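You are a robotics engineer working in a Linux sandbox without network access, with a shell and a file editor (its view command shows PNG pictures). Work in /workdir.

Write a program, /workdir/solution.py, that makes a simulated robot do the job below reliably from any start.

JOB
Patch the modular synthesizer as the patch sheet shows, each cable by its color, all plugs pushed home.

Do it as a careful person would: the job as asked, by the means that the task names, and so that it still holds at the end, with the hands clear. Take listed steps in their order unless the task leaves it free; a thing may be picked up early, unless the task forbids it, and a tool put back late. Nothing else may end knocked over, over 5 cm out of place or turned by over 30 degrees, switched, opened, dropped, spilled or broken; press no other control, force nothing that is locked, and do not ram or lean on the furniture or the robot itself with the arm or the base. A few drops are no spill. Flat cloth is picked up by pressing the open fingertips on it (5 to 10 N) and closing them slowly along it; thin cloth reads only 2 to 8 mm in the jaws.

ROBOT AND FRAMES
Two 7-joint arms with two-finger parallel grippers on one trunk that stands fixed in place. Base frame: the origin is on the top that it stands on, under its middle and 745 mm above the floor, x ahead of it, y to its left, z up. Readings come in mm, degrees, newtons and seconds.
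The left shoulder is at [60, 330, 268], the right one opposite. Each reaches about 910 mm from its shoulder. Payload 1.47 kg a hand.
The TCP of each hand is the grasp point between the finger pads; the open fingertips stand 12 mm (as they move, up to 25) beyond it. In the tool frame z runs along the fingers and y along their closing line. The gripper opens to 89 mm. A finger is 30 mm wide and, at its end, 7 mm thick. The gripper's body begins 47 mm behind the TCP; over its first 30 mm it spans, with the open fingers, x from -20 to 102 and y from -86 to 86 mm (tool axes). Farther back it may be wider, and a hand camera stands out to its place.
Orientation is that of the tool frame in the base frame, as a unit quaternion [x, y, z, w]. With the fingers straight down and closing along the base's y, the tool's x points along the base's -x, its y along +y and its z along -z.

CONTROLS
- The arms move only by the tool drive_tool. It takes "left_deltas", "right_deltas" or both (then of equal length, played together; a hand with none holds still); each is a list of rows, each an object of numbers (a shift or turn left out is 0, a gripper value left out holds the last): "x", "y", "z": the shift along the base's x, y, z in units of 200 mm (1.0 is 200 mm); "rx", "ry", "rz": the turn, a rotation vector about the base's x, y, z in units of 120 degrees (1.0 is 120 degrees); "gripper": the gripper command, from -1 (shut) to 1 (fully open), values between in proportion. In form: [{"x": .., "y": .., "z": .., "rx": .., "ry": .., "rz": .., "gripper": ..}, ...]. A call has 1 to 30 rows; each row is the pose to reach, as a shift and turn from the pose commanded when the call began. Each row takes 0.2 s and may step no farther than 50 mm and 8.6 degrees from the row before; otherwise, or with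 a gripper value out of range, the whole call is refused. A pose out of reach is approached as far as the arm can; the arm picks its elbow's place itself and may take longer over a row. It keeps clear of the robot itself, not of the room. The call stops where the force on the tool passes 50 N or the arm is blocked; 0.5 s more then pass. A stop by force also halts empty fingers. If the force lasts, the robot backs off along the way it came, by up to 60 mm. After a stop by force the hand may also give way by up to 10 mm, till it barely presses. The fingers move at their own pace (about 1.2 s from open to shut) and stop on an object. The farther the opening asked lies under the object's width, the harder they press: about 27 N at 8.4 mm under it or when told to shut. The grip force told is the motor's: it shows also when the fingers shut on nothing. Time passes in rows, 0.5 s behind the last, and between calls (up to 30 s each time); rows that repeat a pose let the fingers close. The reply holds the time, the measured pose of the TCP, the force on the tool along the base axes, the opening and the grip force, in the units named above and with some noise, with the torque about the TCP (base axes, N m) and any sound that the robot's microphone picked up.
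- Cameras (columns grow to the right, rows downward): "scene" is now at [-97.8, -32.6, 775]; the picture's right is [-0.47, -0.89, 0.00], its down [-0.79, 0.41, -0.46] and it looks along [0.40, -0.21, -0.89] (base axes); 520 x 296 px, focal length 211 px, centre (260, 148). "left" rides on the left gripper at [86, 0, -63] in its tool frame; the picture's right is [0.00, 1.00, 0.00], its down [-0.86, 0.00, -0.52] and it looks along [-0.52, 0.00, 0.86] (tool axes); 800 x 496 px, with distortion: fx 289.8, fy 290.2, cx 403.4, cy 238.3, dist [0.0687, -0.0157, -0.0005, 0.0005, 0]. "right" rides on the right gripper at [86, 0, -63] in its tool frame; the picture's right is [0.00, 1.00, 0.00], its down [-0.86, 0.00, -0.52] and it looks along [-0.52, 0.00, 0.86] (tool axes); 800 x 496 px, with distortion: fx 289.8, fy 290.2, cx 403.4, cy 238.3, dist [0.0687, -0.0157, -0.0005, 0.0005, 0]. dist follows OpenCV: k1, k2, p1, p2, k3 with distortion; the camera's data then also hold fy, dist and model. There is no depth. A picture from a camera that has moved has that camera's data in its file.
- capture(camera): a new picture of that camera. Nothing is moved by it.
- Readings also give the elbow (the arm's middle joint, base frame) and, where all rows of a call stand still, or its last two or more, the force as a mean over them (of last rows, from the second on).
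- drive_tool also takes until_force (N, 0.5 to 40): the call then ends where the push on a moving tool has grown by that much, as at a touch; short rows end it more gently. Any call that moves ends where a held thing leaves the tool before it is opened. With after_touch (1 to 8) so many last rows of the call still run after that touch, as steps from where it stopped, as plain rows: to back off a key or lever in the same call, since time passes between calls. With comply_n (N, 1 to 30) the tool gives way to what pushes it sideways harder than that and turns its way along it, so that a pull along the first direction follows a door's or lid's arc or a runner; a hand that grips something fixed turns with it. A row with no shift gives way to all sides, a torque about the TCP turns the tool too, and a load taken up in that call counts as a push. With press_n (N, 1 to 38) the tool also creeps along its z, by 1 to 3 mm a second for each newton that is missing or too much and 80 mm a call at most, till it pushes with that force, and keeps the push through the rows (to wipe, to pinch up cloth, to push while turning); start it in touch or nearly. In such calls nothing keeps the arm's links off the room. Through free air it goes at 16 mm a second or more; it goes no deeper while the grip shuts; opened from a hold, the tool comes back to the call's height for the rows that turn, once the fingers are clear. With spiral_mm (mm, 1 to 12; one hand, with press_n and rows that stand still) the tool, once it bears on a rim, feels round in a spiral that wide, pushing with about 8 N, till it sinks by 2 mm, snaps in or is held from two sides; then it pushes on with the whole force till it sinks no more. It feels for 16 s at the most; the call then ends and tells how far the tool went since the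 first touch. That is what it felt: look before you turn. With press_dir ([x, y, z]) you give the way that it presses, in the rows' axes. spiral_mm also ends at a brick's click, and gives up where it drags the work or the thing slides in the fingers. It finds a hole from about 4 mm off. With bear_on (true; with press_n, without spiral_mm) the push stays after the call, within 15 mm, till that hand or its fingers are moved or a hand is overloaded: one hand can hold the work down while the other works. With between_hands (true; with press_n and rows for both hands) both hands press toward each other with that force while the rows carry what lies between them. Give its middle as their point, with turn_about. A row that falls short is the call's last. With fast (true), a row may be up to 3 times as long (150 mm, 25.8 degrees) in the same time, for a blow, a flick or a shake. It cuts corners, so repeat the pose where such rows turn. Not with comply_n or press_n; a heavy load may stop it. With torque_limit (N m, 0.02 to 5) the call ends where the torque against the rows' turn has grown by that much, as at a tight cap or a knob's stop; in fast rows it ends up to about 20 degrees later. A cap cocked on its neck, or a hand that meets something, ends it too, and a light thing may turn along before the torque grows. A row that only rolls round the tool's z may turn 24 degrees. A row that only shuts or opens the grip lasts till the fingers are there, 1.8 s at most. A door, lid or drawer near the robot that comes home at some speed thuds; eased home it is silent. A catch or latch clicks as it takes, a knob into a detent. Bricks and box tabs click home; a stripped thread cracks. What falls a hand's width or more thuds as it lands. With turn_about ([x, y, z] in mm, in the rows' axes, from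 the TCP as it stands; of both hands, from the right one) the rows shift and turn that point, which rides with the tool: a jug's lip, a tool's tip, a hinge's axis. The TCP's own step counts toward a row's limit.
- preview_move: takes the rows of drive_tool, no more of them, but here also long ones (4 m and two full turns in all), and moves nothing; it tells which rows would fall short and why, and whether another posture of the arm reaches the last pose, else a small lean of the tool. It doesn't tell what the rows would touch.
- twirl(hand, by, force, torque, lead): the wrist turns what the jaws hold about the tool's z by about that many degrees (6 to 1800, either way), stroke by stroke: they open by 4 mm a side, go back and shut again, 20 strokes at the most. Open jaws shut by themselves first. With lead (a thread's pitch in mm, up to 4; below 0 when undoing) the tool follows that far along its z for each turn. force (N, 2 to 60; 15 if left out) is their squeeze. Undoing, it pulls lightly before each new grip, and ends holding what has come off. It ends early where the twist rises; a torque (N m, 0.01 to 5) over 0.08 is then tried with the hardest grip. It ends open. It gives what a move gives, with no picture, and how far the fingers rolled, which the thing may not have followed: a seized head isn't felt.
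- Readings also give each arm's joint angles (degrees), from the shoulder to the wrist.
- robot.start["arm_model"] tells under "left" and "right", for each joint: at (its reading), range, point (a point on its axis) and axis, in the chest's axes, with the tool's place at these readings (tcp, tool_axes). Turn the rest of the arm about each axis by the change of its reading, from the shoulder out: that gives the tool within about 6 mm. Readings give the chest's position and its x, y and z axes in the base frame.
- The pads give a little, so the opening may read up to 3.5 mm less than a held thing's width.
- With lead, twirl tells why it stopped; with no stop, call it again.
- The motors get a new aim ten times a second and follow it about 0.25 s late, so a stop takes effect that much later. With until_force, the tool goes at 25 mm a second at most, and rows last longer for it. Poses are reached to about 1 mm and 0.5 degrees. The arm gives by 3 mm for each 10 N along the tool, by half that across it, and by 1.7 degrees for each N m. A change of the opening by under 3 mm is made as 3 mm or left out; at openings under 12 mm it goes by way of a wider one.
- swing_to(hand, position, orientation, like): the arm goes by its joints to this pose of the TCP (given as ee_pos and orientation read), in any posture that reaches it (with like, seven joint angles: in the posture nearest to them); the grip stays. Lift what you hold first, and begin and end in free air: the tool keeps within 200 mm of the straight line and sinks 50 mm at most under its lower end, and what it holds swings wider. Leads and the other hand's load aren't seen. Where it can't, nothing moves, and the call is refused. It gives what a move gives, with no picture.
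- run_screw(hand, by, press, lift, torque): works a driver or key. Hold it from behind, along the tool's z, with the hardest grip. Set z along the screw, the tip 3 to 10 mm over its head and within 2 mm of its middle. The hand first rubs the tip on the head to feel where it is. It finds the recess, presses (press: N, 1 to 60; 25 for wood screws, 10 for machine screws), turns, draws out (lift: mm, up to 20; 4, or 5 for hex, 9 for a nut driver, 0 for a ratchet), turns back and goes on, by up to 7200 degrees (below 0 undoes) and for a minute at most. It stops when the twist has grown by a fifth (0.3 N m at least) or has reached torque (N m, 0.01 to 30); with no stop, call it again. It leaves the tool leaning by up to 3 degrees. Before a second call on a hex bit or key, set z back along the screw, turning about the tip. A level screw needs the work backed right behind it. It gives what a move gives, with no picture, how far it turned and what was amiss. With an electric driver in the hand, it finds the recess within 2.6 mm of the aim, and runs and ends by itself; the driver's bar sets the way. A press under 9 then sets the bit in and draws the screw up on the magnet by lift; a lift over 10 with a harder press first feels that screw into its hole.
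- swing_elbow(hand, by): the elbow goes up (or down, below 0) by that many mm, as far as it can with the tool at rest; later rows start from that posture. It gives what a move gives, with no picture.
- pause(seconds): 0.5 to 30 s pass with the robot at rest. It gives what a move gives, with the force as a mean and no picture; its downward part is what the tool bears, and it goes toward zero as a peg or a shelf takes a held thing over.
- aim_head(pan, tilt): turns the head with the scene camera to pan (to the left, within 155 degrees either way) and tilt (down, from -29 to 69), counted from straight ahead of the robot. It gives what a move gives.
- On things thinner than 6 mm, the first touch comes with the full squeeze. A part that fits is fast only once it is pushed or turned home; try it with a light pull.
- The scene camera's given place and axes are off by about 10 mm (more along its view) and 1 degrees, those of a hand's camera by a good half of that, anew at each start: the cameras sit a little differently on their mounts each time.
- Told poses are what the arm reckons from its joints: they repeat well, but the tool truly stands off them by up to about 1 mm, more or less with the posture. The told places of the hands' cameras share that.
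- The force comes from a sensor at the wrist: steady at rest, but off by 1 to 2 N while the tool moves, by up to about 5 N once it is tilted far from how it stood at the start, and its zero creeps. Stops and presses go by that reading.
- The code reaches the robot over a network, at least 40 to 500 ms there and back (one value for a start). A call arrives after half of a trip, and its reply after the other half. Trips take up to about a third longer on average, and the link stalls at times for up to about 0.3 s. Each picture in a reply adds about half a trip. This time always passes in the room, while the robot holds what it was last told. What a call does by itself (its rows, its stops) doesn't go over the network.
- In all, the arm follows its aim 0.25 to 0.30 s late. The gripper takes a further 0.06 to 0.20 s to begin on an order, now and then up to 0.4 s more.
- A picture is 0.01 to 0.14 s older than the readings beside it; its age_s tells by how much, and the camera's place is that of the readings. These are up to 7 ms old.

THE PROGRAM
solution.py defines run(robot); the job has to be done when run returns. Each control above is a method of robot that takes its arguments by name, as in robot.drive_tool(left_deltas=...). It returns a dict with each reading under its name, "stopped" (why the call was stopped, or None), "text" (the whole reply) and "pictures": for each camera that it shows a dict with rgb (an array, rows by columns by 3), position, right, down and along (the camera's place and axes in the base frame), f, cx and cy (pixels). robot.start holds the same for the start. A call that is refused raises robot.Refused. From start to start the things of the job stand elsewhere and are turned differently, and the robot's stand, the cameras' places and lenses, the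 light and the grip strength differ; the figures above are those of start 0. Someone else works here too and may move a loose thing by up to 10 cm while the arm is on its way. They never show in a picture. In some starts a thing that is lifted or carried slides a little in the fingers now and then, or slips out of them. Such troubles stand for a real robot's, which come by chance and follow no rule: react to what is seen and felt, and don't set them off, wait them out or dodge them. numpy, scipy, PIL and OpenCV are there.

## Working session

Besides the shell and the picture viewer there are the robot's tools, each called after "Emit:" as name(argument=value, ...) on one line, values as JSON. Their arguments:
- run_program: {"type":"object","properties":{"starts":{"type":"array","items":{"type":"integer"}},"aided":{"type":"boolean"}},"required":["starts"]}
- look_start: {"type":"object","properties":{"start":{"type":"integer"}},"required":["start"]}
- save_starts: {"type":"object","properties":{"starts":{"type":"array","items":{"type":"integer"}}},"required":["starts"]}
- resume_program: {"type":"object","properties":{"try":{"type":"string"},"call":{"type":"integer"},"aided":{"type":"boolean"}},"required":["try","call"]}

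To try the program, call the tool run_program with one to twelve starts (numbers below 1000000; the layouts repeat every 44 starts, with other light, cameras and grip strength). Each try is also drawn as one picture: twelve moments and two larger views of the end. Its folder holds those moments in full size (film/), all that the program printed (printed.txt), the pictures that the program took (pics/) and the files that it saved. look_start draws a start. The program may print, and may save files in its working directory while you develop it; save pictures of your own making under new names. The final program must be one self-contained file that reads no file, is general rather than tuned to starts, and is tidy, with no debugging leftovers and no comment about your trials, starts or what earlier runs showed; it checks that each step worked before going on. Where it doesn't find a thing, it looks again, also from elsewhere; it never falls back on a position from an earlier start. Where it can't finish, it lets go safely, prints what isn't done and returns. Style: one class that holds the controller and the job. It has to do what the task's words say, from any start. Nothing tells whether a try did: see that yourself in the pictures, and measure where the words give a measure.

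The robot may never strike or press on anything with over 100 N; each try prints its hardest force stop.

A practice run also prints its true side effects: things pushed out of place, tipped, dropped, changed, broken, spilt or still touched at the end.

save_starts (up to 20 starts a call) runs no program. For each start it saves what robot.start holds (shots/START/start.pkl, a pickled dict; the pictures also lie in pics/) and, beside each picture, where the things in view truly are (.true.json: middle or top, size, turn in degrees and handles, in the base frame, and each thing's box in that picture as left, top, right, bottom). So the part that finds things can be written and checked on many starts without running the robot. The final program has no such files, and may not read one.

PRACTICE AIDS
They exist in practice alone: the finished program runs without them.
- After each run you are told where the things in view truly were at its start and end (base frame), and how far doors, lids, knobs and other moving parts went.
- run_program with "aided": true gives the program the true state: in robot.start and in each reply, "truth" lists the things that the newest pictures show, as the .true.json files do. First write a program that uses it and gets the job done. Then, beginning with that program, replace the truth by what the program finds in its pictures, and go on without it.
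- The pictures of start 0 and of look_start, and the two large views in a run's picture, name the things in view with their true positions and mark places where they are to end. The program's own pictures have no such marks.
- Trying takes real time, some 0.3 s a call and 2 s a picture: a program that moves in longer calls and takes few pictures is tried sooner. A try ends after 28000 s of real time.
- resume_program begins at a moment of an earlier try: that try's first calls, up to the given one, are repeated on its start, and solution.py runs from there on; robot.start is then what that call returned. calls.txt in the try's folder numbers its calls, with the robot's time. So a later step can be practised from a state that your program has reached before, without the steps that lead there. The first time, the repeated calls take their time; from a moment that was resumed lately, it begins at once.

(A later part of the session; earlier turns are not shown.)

View /workdir/tmp/lefts.png

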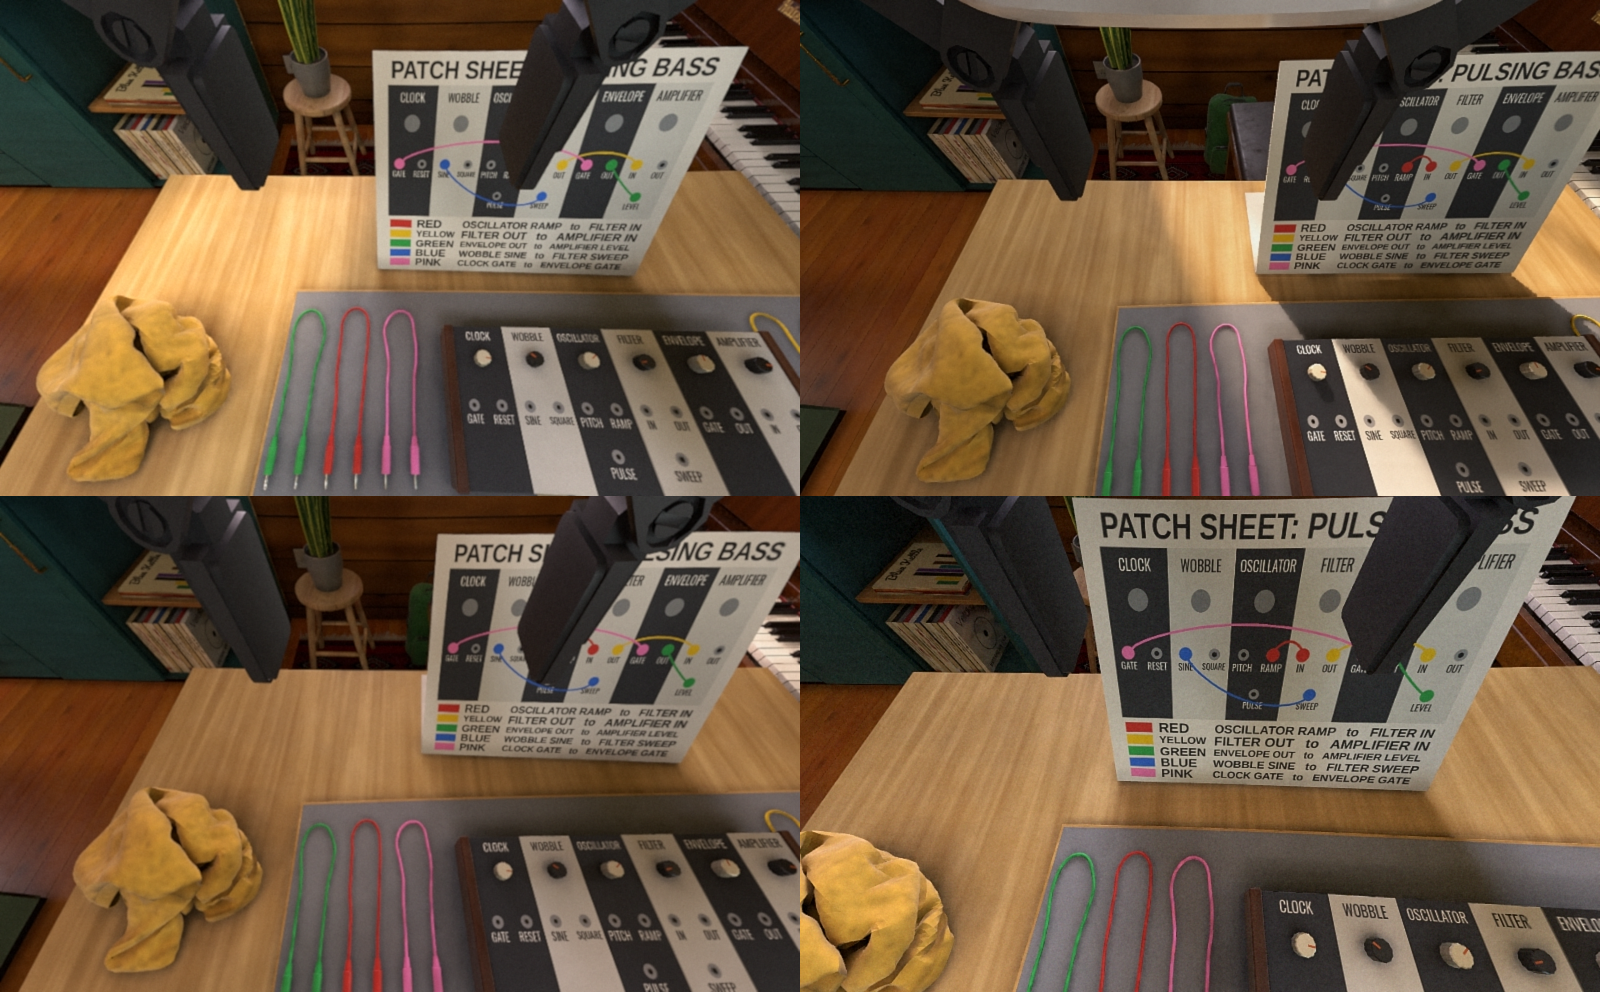

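```bash
cd /workdir; mkdir -p dev; cat > dev/base.py <<'EOF'
import pickle, time
import numpy as np, cv2
from scipy.spatial.transform import Rotation as Rot

def unit(v):
    v=np.asarray(v,float); return v/np.linalg.norm(v)
def frame(z,x):
    z=unit(z); x=np.asarray(x,float); x=unit(x-z*(x@z)); return np.column_stack([x,np.cross(z,x),z])
DOWN=frame([0,0,-1],[-1,0,0])
def rot(axis,deg): return Rot.from_rotvec(unit(axis)*np.radians(deg)).as_matrix()

class Base:
    def __init__(s,robot):
        s.r=robot; s.last=robot.start; s.n=0
        s.cmd={h:s.pose(h) for h in ('left','right')}
    def pose(s,h):
        return np.array(s.last[h+'_ee_pos'],float), Rot.from_quat(s.last[h+'_orientation']).as_matrix()
    def note(s,rep):
        if 'left_ee_pos' in rep: s.last=rep
        return rep
    def rows(s,h,p,R,step=40,turn=7,grip=None):
        p0,R0=s.pose(h)
        d=np.asarray(p,float)-p0; w=Rot.from_matrix(R@R0.T).as_rotvec(degrees=True)
        n=int(max(1,np.ceil(np.linalg.norm(d)/step),np.ceil(np.linalg.norm(w)/turn)))
        out=[]
        for i in range(1,n+1):
            a=d*i/n/200; b=w*i/n/120
            r=dict(x=a[0],y=a[1],z=a[2],rx=b[0],ry=b[1],rz=b[2])
            r={k:float(v) for k,v in r.items()}
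            if grip is not None: r['gripper']=grip
            out.append(r)
        return out
    def move(s,h,p,R=None,step=40,turn=7,grip=None,**kw):
        if R is None: R=s.pose(h)[1]
        for _ in range(6):
            rows=s.rows(h,p,R,step,turn,grip)
            rep=s.note(s.r.drive_tool(**{h+'_deltas':rows[:30]},**kw))
            if len(rows)<=30 or rep['stopped']: break
        q,Q=s.pose(h)
        print('move',h,np.round(p,1),'err',np.round(q-p,1),round(float(Rot.from_matrix(Q@R.T).magnitude()*57.3),1),'F',rep[h+'_contact_force'],'q',rep[h+'_joint angles'],rep['stopped'],list(rep.get('pictures',{})))
        return rep
    def grip(s,h,g,n=3):
        rep=s.note(s.r.drive_tool(**{h+'_deltas':[{'gripper':g}]*n}))
        print('grip',h,g,rep[h+'_opening'],rep[h+'_gripper_force'])
        return rep
    def cap(s,c,name):
        rep=s.r.capture(camera=c); s.note(rep)
        pic=rep['pictures'][c]
        d=dict(pic); d['state']={k:v for k,v in s.last.items() if k not in('pictures','arm_model')}; d['truth']=rep.get('truth')
        pickle.dump(d,open(name+'.pkl','wb'))
        return pic
EOF
cat > dev/e1.py <<'EOF'
def run(robot):
    b=Base(robot)
    rep=b.move('left',[300,50,330],DOWN)
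    print(rep.keys()); print(rep['text'])
    rep=robot.capture(camera='left'); print(rep.keys(),rep['text'])
    b.move('right',[250,-600,300],DOWN)
    b.cap('right','r0')
    b.move('right',[230,-590,60],DOWN)
    b.cap('right','r1')
    b.move('right',[250,-590,130],DOWN)
    b.move('right',[280,-440,130],DOWN)
    b.cap('right','r2')
    b.move('right',[280,-300,130],DOWN)
    b.cap('right','r3')
    b.move('right',[300,-300,250],DOWN)
    b.cap('right','r4')
    # the gripper seen from the other hand
    b.move('right',[300,-200,250],DOWN)
    Rl=frame([0,-0.86,0.52-0.0],[0,0.52,0.86]) 
    Rl=frame([0,-0.86,-0.52],[0,0.52,-0.86])
    print(robot.preview_move(left_deltas=b.rows('left',[300,-30,330],Rl))['text'])
    b.move('left',[300,50,330],rot([0,0,1],-90)@DOWN)
    b.move('left',[300,-10,330],Rl)
    b.cap('left','l0')
    b.grip('right',-0.75)
    b.cap('left','l1')
    b.cap('right','r5')
    b.move('right',[300,-200,250],rot([0,0,1],90)@DOWN)
    b.cap('left','l2')
    b.grip('right',1)
    b.cap('left','l3')
    b.grip('right',-1)
    b.cap('left','l4')
    b.cap('scene','s0')
EOF
cat dev/base.py dev/e1.py > solution.py
```

```text
(no output)
```

Emit:
run_program(starts=[0], aided=true)

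```text
start 0: the program ran to its end; ended at 31 s after 28 calls; force stops 0; side effects: none; picture: runs/004_start0/film.png
truly, at the start (base frame, mm): red synth cable middle [294.0, 29.0, 11.0]; yellow synth cable middle [311.0, -563.0, 11.0]; yellow synth plug middle [201.0, -549.0, 14.0], turned -88.0 degrees; yellow synth plug middle [202.0, -583.0, 14.0], turned -88.0 degrees; green synth cable middle [292.0, 97.0, 11.0]; green synth plug middle [182.0, 111.0, 14.0], turned -88.0 degrees; blue synth cable middle [312.0, -631.0, 11.0]; blue synth plug middle [203.0, -617.0, 14.0], turned -88.0 degrees; blue synth plug middle [204.0, -651.0, 14.0], turned -88.0 degrees; pink synth cable middle [296.0, -39.0, 11.0]; patch sheet middle [563.0, -238.0, 133.0], turned -84.0 degrees; synth kit board middle [282.0, -269.0, 5.0], turned -88.0 degrees
truly, at the end (base frame, mm): red synth cable middle [294.0, 29.0, 11.0]; red synth plug middle [184.0, 43.0, 14.0], turned -88.0 degrees; red synth plug middle [185.0, 9.0, 14.0], turned -88.0 degrees; yellow synth cable middle [311.0, -563.0, 11.0]; green synth cable middle [292.0, 97.0, 11.0]; green synth plug middle [182.0, 111.0, 14.0], turned -88.0 degrees; green synth plug middle [183.0, 77.0, 14.0], turned -88.0 degrees; blue synth cable middle [312.0, -631.0, 11.0]; blue synth plug middle [203.0, -617.0, 14.0], turned -88.0 degrees; blue synth plug middle [204.0, -651.0, 14.0], turned -88.0 degrees; pink synth cable middle [296.0, -39.0, 11.0]; pink synth plug middle [186.0, -25.0, 14.0], turned -88.0 degrees; pink synth plug middle [187.0, -59.0, 14.0], turned -88.0 degrees; modular synthesizer middle [258.0, -302.0, 38.0], turned -88.0 degrees; synth kit board middle [282.0, -269.0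, 5.0], turned -88.0 degrees; patch sheet middle [563.0, -238.0, 133.0], turned -84.0 degrees
_orientation', 'right_contact_force', 'right_ft_torque', 'right_opening', 'right_gripper_force', 'right_joint angles', 'right_elbow', "left joints allow a turn about the tool's z of", 'chest position', 'chest axes', 'head pan, tilt', 'truth', 'pictures'])
time_s: 2.0
left_ee_pos: [299.4, 50.2, 329.9]
left_orientation: [0.001, 1.0, -0.001, 0.001]
left_contact_force: [0.3, 0.2, -0.1]
left_ft_torque: [-0.03, 0.04, 0.0]
left_opening: 88.7
left_gripper_force: 0.1
left_joint angles: [20.4, -23.9, 23.3, 121.4, 9.3, 80.8, -139.7]
left_elbow: [-17.0, 337.1, 555.0]
right_ee_pos: [67.9, -730.4, 373.4]
right_orientation: [0.0, 1.0, 0.0, 0.0]
right_contact_force: [0.1, 0.0, 0.0]
right_ft_torque: [0.0, 0.01, 0.0]
right_opening: 88.7
right_gripper_force: 0.1
right_joint angles: [-87.2, -14.4, -1.5, 108.1, -0.3, 86.3, 91.5]
right_elbow: [58.1, -308.0, 565.1]
left joints allow a turn about the tool's z of: [40.0, -350.0]
chest position: [-0.0, -0.0, 267.9]
chest axes: [[1.0, 0.0001, 0.0], [-0.0001, 1.0, 0.0], [0.0, 0.0, 1.0]]
head pan, tilt: [-27.7, 62.8]
dict_keys(['stopped', 'text', 'taken', 'truth', 'pictures']) taken
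move right [ 250 -600  300] err [-0.1  0.5 -0.5] 0.2 F [0.2, -0.2, -0.1] q [-76.8, -30.9, 17.3, 132.3, 8.8, 77.6, 116.3] None []
move right [ 230 -590   60] err [0.4 0.1 0.4] 0.3 F [0.2, -0.4, -0.3] q [-76.3, -11.3, 20.9, 160.7, 8.7, 30.3, 116.8] None []
move right [ 250 -590  130] err [-0.2 -0.5  0.3] 0.3 F [0.0, 0.1, 0.0] q [-75.9, -22.1, 22.6, 154.7, 11.3, 46.3, 117.4] None []
move right [ 280 -440  130] err [ 0.1  0.  -0.8] 0.3 F [-0.1, -0.3, 0.3] q [-55.5, -45.1, 31.8, 166.8, 26.3, 56.5, 132.9] None []
move right [ 280 -300  130] err [ 0.2 -0.2  0.4] 0.1 F [-0.2, 0.4, 0.3] q [-33.5, -61.5, 44.2, 168.9, 40.8, 69.6, 154.7] None []
move right [ 300 -300  250] err [ 0.2 -0.3  1.1] 0.4 F [-0.2, -0.3, 0.0] q [-40.0, -60.2, 32.4, 150.2, 28.1, 86.1, 155.5] None []
move right [ 300 -200  250] err [-1.   0.7 -1.1] 0.4 F [-0.4, -0.2, 0.7] q [-38.1, -65.8, 44.7, 144.6, 39.6, 92.5, 166.1] None []
every row is in reach
move left [300  50 330] err [0.1 0.4 0.2] 0.3 F [0.2, -0.1, 0.1] q [141.5, -61.4, -52.5, 117.0, -46.2, 104.7, -175.5] None []
move left [300 -10 330] err [-0.6 -0.4 -0.2] 0.1 F [0.3, 0.6, -0.8] q [124.6, -103.9, -61.7, 150.2, -77.3, 57.4, -174.2] None []
grip right -0.75 11.2 0.0
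move right [ 300 -200  250] err [ 0.4 -0.2 -0.5] 0.3 F [0.2, 0.0, -0.1] q [-16.1, -50.7, 33.6, 146.6, 25.6, 80.1, 91.6] None []
grip right 1 88.7 0.1
grip right -1 0.0 22.0
```

```bash
cd /workdir; ls runs/004_start0 runs/004_start0/*/; head -c 1500 runs/004_start0/printed.txt; cat > dev/mont.py <<'EOF'
import sys,pickle,cv2,numpy as np,glob,os
def load(p):
    if p.endswith('.pkl'): return pickle.load(open(p,'rb'))['rgb'][:,:,::-1].copy()
    return cv2.imread(p)
def mont(paths,out,cols=2,flip=True,scale=1):
    ims=[]
    for p in paths:
        im=load(p)
        if flip and im.shape[1]==800: im=im[::-1,::-1].copy()
        im=cv2.resize(im,(int(800*scale),int(496*scale)),interpolation=cv2.INTER_AREA if scale<1 else cv2.INTER_CUBIC)
        cv2.putText(im,os.path.basename(p),(5,15),0,0.5,(0,255,255),1)
        ims.append(im)
    while len(ims)%cols: ims.append(np.zeros_like(ims[0]))
    cv2.imwrite(out,np.vstack([np.hstack(ims[i:i+cols]) for i in range(0,len(ims),cols)]))
if __name__=='__main__':
    mont(sys.argv[4:],sys.argv[1],int(sys.argv[2]),scale=float(sys.argv[3]))
EOF
find . -name 'r0.pkl'
```

```text
runs/004_start0:
calls.txt
film
film.png
l0.pkl
l1.pkl
l2.pkl
l3.pkl
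l4.pkl
pics
printed.txt
r0.pkl
r1.pkl
r2.pkl
r3.pkl
r4.pkl
r5.pkl
s0.pkl
solution.py

runs/004_start0/film/:
00_0s.png
01_6s.png
02_6s.png
03_12s.png
04_20s.png
05_20s.png
06_26s.png
07_26s.png
08_31s.png
09_31s.png
10_31s.png
11_31s.png

runs/004_start0/pics/:
000_left.json
000_left.png
000_right.json
000_right.png
000_scene.json
000_scene.png
002_left.json
002_left.png
004_right.json
004_right.png
007_right.json
007_right.png
010_right.json
010_right.png
012_right.json
012_right.png
015_right.json
015_right.png
021_left.json
021_left.png
023_left.json
023_left.png
024_right.json
024_right.png
027_left.json
027_left.png
029_left.json
029_left.png
031_left.json
031_left.png
033_scene.json
033_scene.png
move left [300  50 330] err [-0.6  0.2 -0.1] 0.2 F [0.3, 0.2, -0.1] q [20.4, -23.9, 23.3, 121.4, 9.3, 80.8, -139.7] None []
dict_keys(['stopped', 'text', 'time_s', 'left_ee_pos', 'left_orientation', 'left_contact_force', 'left_ft_torque', 'left_opening', 'left_gripper_force', 'left_joint angles', 'left_elbow', 'right_ee_pos', 'right_orientation', 'right_contact_force', 'right_ft_torque', 'right_opening', 'right_gripper_force', 'right_joint angles', 'right_elbow', "left joints allow a turn about the tool's z of", 'chest position', 'chest axes', 'head pan, tilt', 'truth', 'pictures'])
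time_s: 2.0
left_ee_pos: [299.4, 50.2, 329.9]
left_orientation: [0.001, 1.0, -0.001, 0.001]
left_contact_force: [0.3, 0.2, -0.1]
left_ft_torque: [-0.03, 0.04, 0.0]
left_opening: 88.7
left_gripper_force: 0.1
left_joint angles: [20.4, -23.9, 23.3, 121.4, 9.3, 80.8, -139.7]
left_elbow: [-17.0, 337.1, 555.0]
right_ee_pos: [67.9, -730.4, 373.4]
right_orientation: [0.0, 1.0, 0.0, 0.0]
right_contact_force: [0.1, 0.0, 0.0]
right_ft_torque: [0.0, 0.01, 0.0]
right_opening: 88.7
right_gripper_force: 0.1
right_joint angles: [-87.2, -14.4, -1.5, 108.1, -0.3, 86.3, 91.5]
right_elbow: [58.1, -308.0, 565.1]
left joints allow a turn about the tool's z of: [40.0, -350.0]
chest position: [-0.0, -0.0, 267.9]
chest axes: [[1.0, 0.0001, 0.0], [-0.0001, 1.0, 0.0], [0.0, 0.0, 1.0]]
head pan, tilt: [-27.7, 62.8]
dict_keys(['stopped', 'text', 'taken', 'truth', 'pictures']) taken
move right [ 250 -600  300] err [-0.1  0.5 -./runs/004_start0/r0.pkl
```

```bash
cd /workdir; R=runs/004_start0; python3 dev/mont.py tmp/m.png 2 1 $R/r0.pkl $R/r1.pkl $R/r2.pkl $R/r3.pkl $R/r4.pkl $R/r5.pkl;  python3 dev/mont.py tmp/m2.png 2 1 $R/l0.pkl $R/l1.pkl $R/l2.pkl $R/l3.pkl $R/l4.pkl $R/s0.pkl
```

```text
(no output)
```

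View /workdir/tmp/m.png

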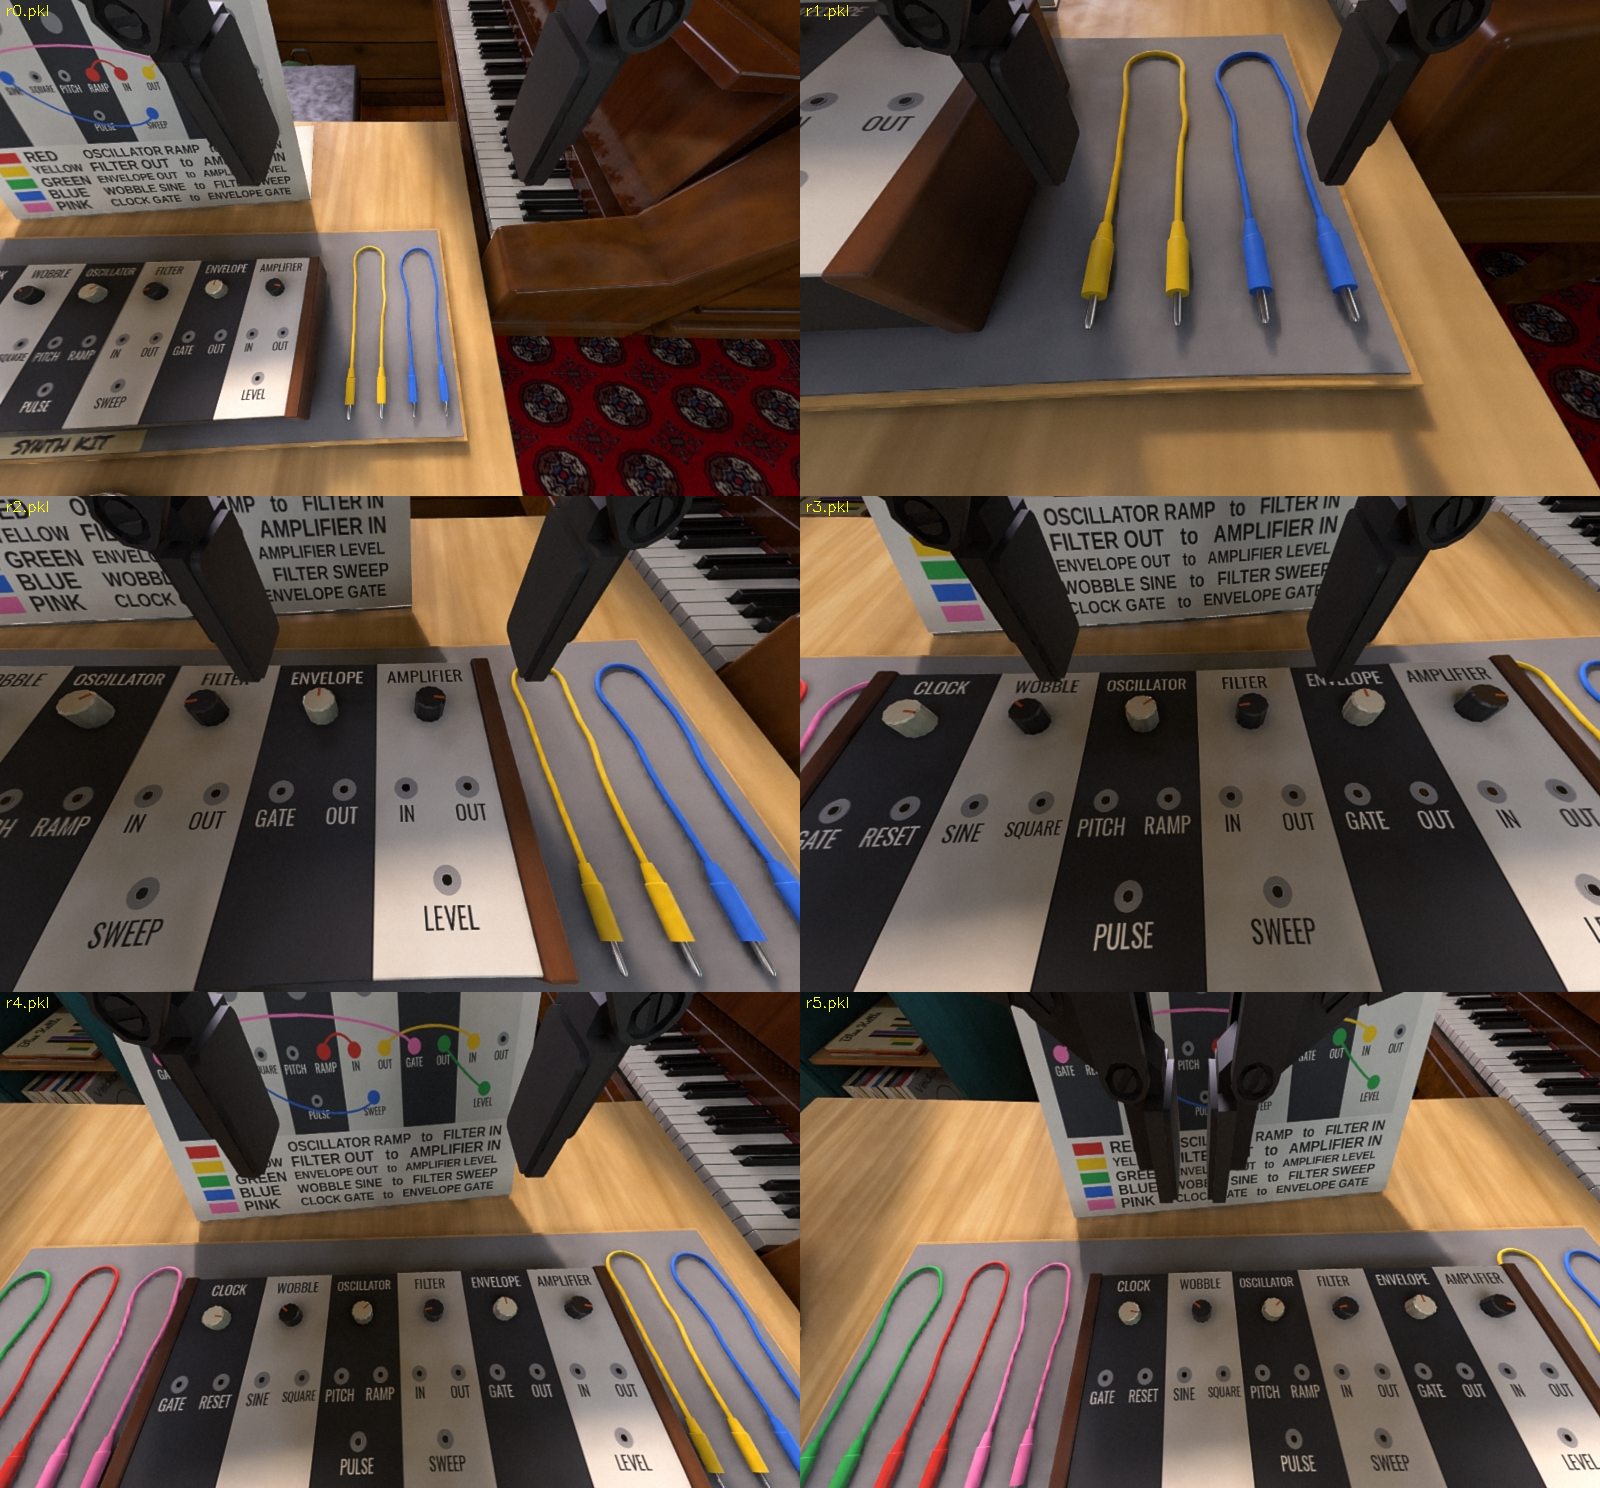

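View /workdir/tmp/m2.png

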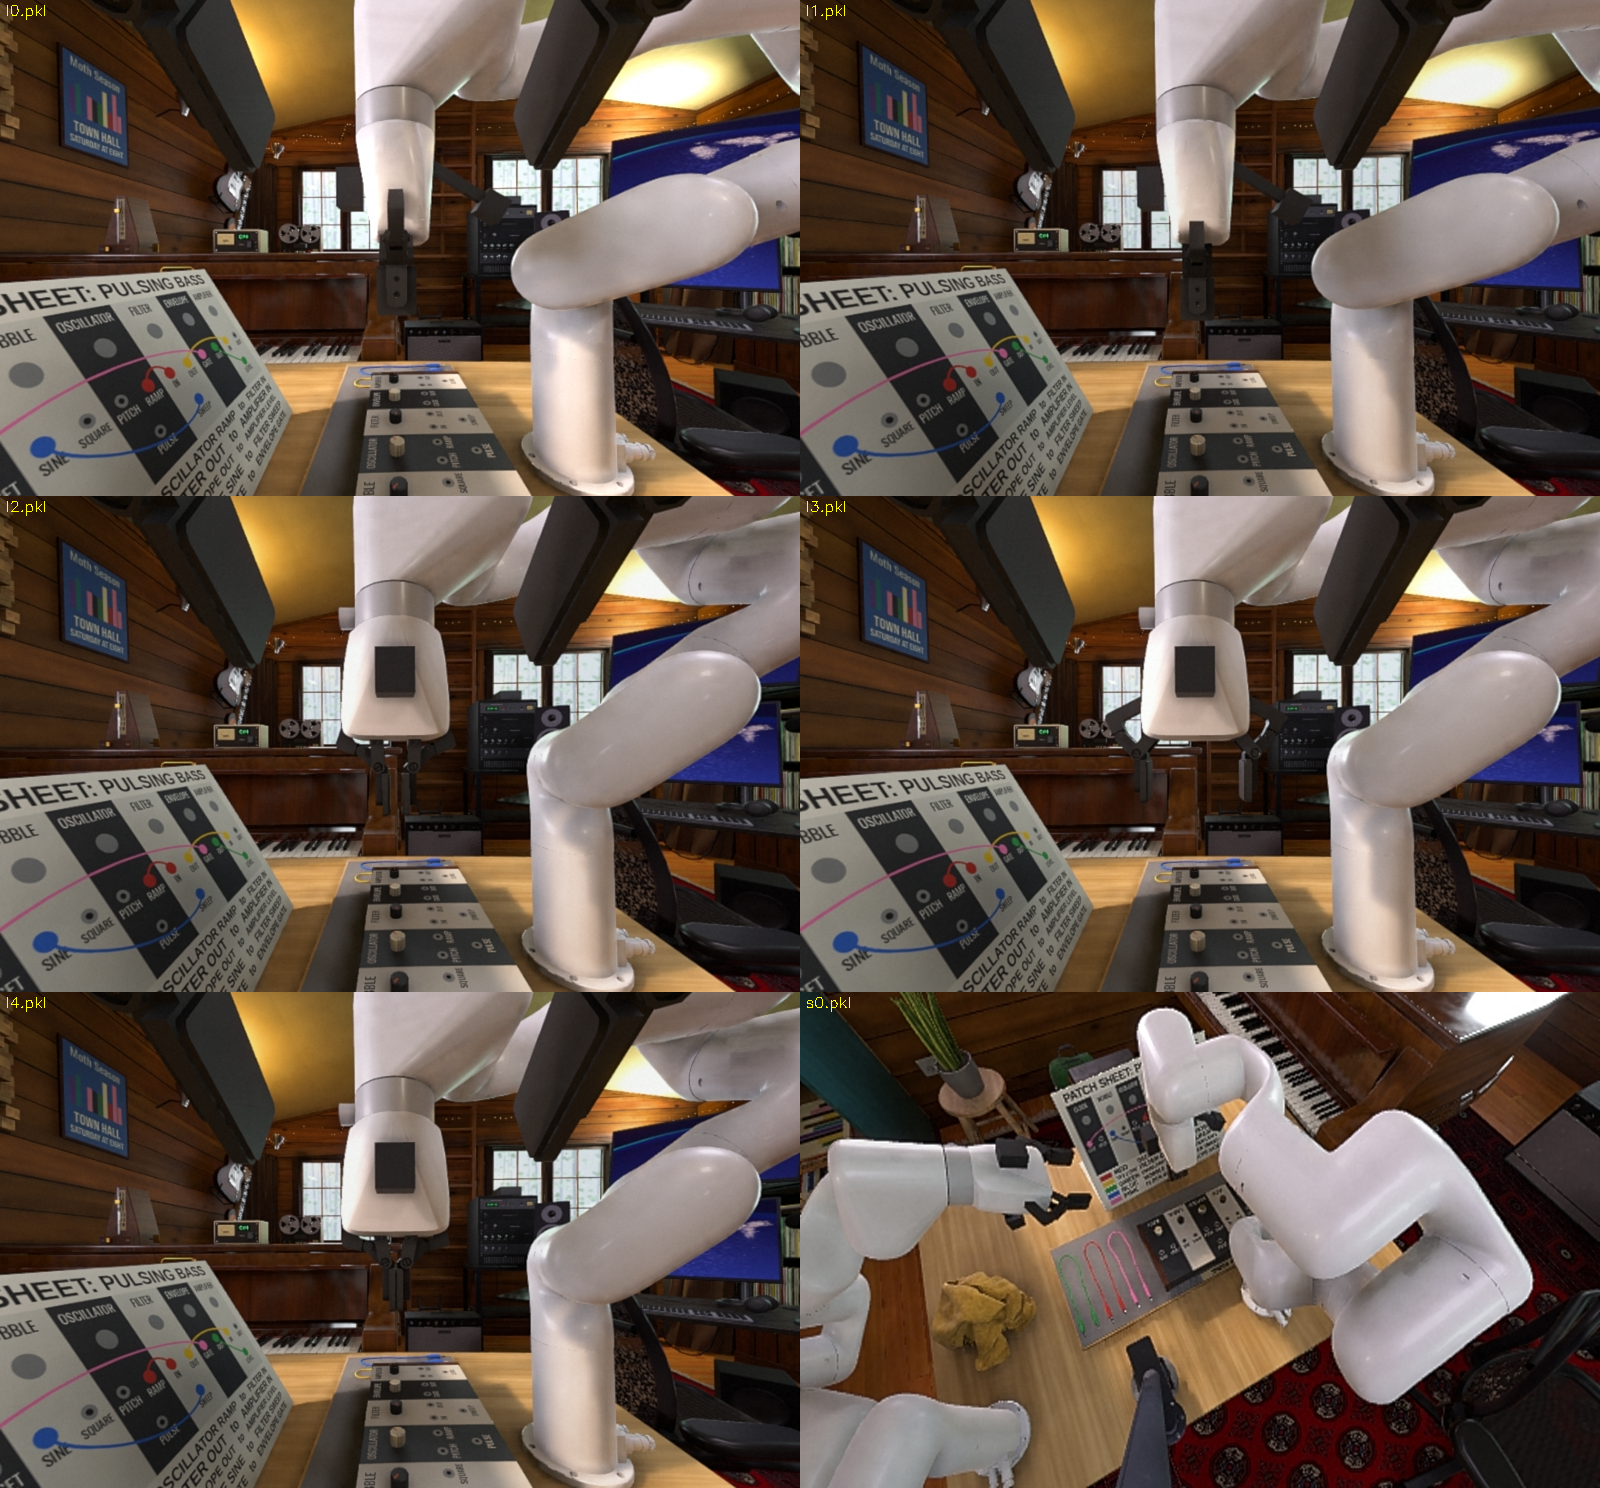

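View /workdir/runs/004_start0/film.png

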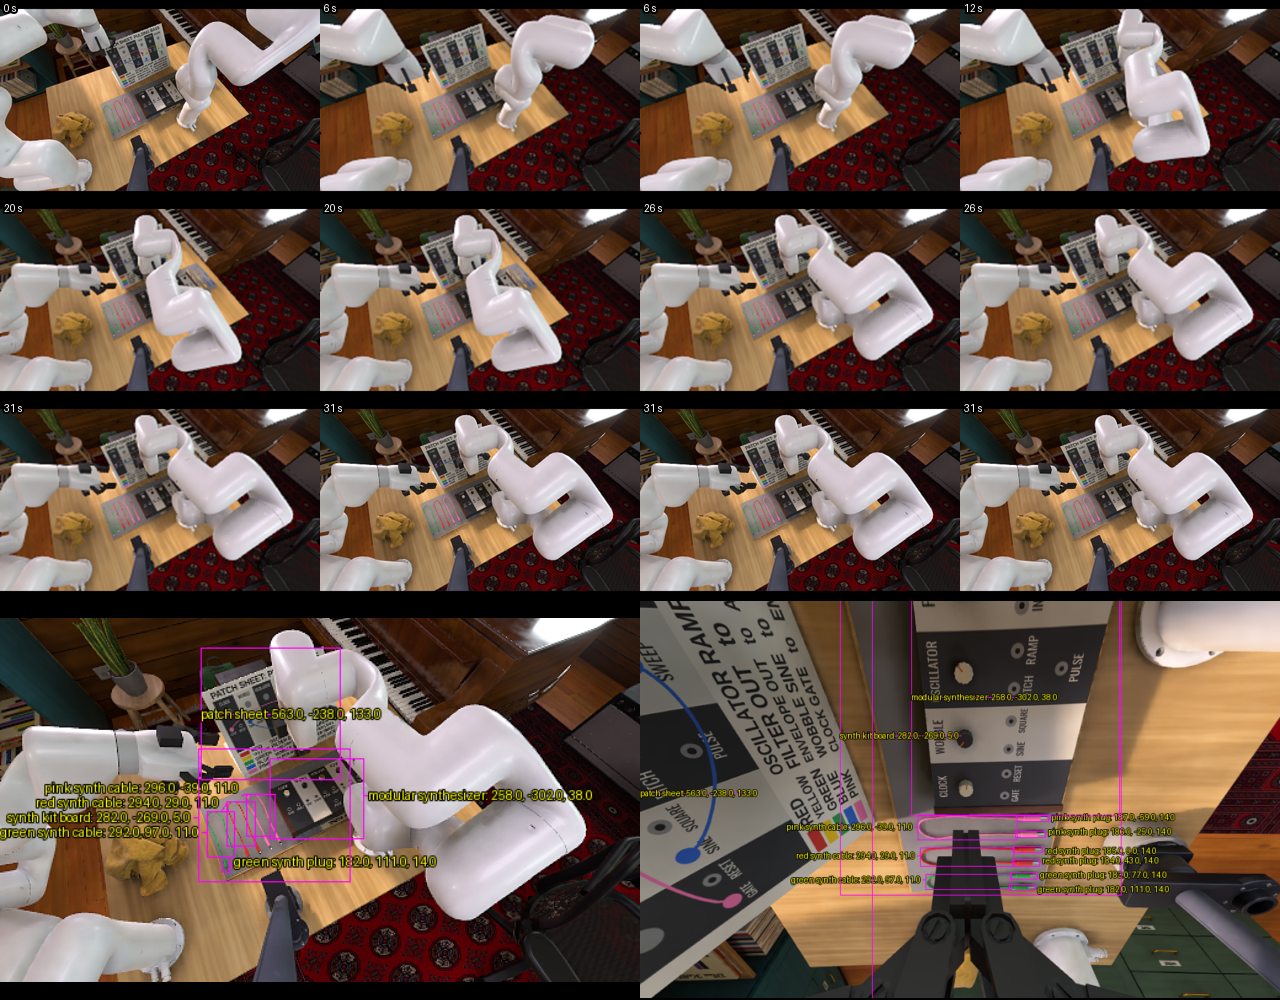

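```bash
cd /workdir; cat > dev/geo.py <<'EOF'
import pickle,cv2,numpy as np
from scipy.spatial.transform import Rotation as Rot
def K(p): return np.array([[p['f'],0,p['cx']],[0,p.get('fy',p['f']),p['cy']],[0,0,1.]])
def D(p): return np.array(p.get('dist',np.zeros(5)),float)
def Rc(p): return np.column_stack([p['right'],p['down'],p['along']])
def proj(p,X):
    X=np.asarray(X,float); sh=X.shape[:-1]; c=(X.reshape(-1,3)-p['position'])@Rc(p)
    x=c[:,0]/c[:,2]; y=c[:,1]/c[:,2]; k1,k2,p1,p2,k3=D(p); r=x*x+y*y
    g=1+k1*r+k2*r*r+k3*r**3
    u=x*g+2*p1*x*y+p2*(r+2*x*x); v=y*g+p1*(r+2*y*y)+2*p2*x*y
    o=np.stack([u*p['f']+p['cx'],v*p.get('fy',p['f'])+p['cy']],-1)
    o[(c[:,2]<=1)|(r>4)]=-1e4
    return o.reshape(sh+(2,))
def ray(p,uv):
    n=cv2.undistortPointsIter(np.asarray(uv,float).reshape(-1,1,2),K(p),D(p),None,None,(3,30,1e-8)).reshape(-1,2)
    d=np.c_[n,np.ones(len(n))]@Rc(p).T
    return d/np.linalg.norm(d,axis=1,keepdims=True)
def tri(obs):
    A=np.zeros((3,3));b=np.zeros(3)
    for p,uv in obs:
        d=ray(p,uv)[0];M=np.eye(3)-np.outer(d,d);A+=M;b+=M@p['position']
    return np.linalg.solve(A,b)
def ortho(p,o,u,v,w,h,s):
    a,b=np.meshgrid(np.arange(int(w*s))/s,np.arange(int(h*s))/s)
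    X=np.asarray(o,float)+a[...,None]*np.asarray(u,float)+b[...,None]*np.asarray(v,float)
    m=proj(p,X).astype(np.float32)
    return cv2.remap(p['rgb'],m[...,0],m[...,1],cv2.INTER_CUBIC)
def grid(im,o,s,step=10,sx=1,sy=1):
    im=im.copy()
    for i in range(0,int(im.shape[1]/s),step):
        cv2.line(im,(int(i*s),0),(int(i*s),8),(0,255,255),1); cv2.putText(im,str(int(o[0]+sx*i)),(int(i*s)-8,20),0,0.35,(0,255,255),1)
    for i in range(0,int(im.shape[0]/s),step):
        cv2.line(im,(0,int(i*s)),(8,int(i*s)),(0,255,255),1); cv2.putText(im,str(int(o[1]+sy*i)),(10,int(i*s)+4),0,0.35,(0,255,255),1)
    return im
def L(f): return pickle.load(open(f,'rb'))
def save(f,im): cv2.imwrite(f,im[:,:,::-1])
EOF
cat > tmp/a.py <<'EOF'
import sys; sys.path.insert(0,'dev')
from geo import *
R='runs/004_start0/'
P={k:L(R+k+'.pkl') for k in 'r0 r1 r2 r3 r4 r5 l0 l1 l2 l3 l4'.split()}
def f(x,y,ox=0,oy=0): return (799-(x-ox),495-(y-oy))
print(tri([(P['r2'],f(141,893,0,496)),(P['r3'],f(1277,891,800,496)),(P['r0'],f(117,386)),(P['r4'],f(446,1439,0,992))]))
print(tri([(P['r2'],f(147,796,0,496)),(P['r3'],f(1230,796,800,496)),(P['r0'],f(122,339)),(P['r4'],f(419,1373,0,992))]))
print(tri([(P['r2'],f(447,880,0,496)),(P['r0'],f(257,378)),(P['r4'],f(624,1438,0,992))]))
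a=grid(ortho(P['r1'],[250,-530,14],[0,-1,0],[-1,0,0],140,90,8),(-530,250),8,10,-1,-1)
save('tmp/a.png',a)
# gripper side views in right tool frame
ims=[]
for k,(u,nm) in dict(l0=([-1,0,0],'x'),l1=([-1,0,0],'x'),l2=([-1,0,0],'y'),l3=([-1,0,0],'y')).items():
    p=P[k]; t=np.array(p['state']['right_ee_pos'])
    ims.append(grid(ortho(p,t+[110,0,190],u,[0,0,-1],230,230,3),(-110,-190),3,20))
save('tmp/b.png',np.vstack([np.hstack(ims[:2]),np.hstack(ims[2:])]))
EOF
python3 tmp/a.py
```

```text
[ 209.99659712 -333.81818016   54.62541255]
[ 253.8299366  -316.33381922   54.0050979 ]
[ 213.34154768 -461.96140458   54.90355098]
```

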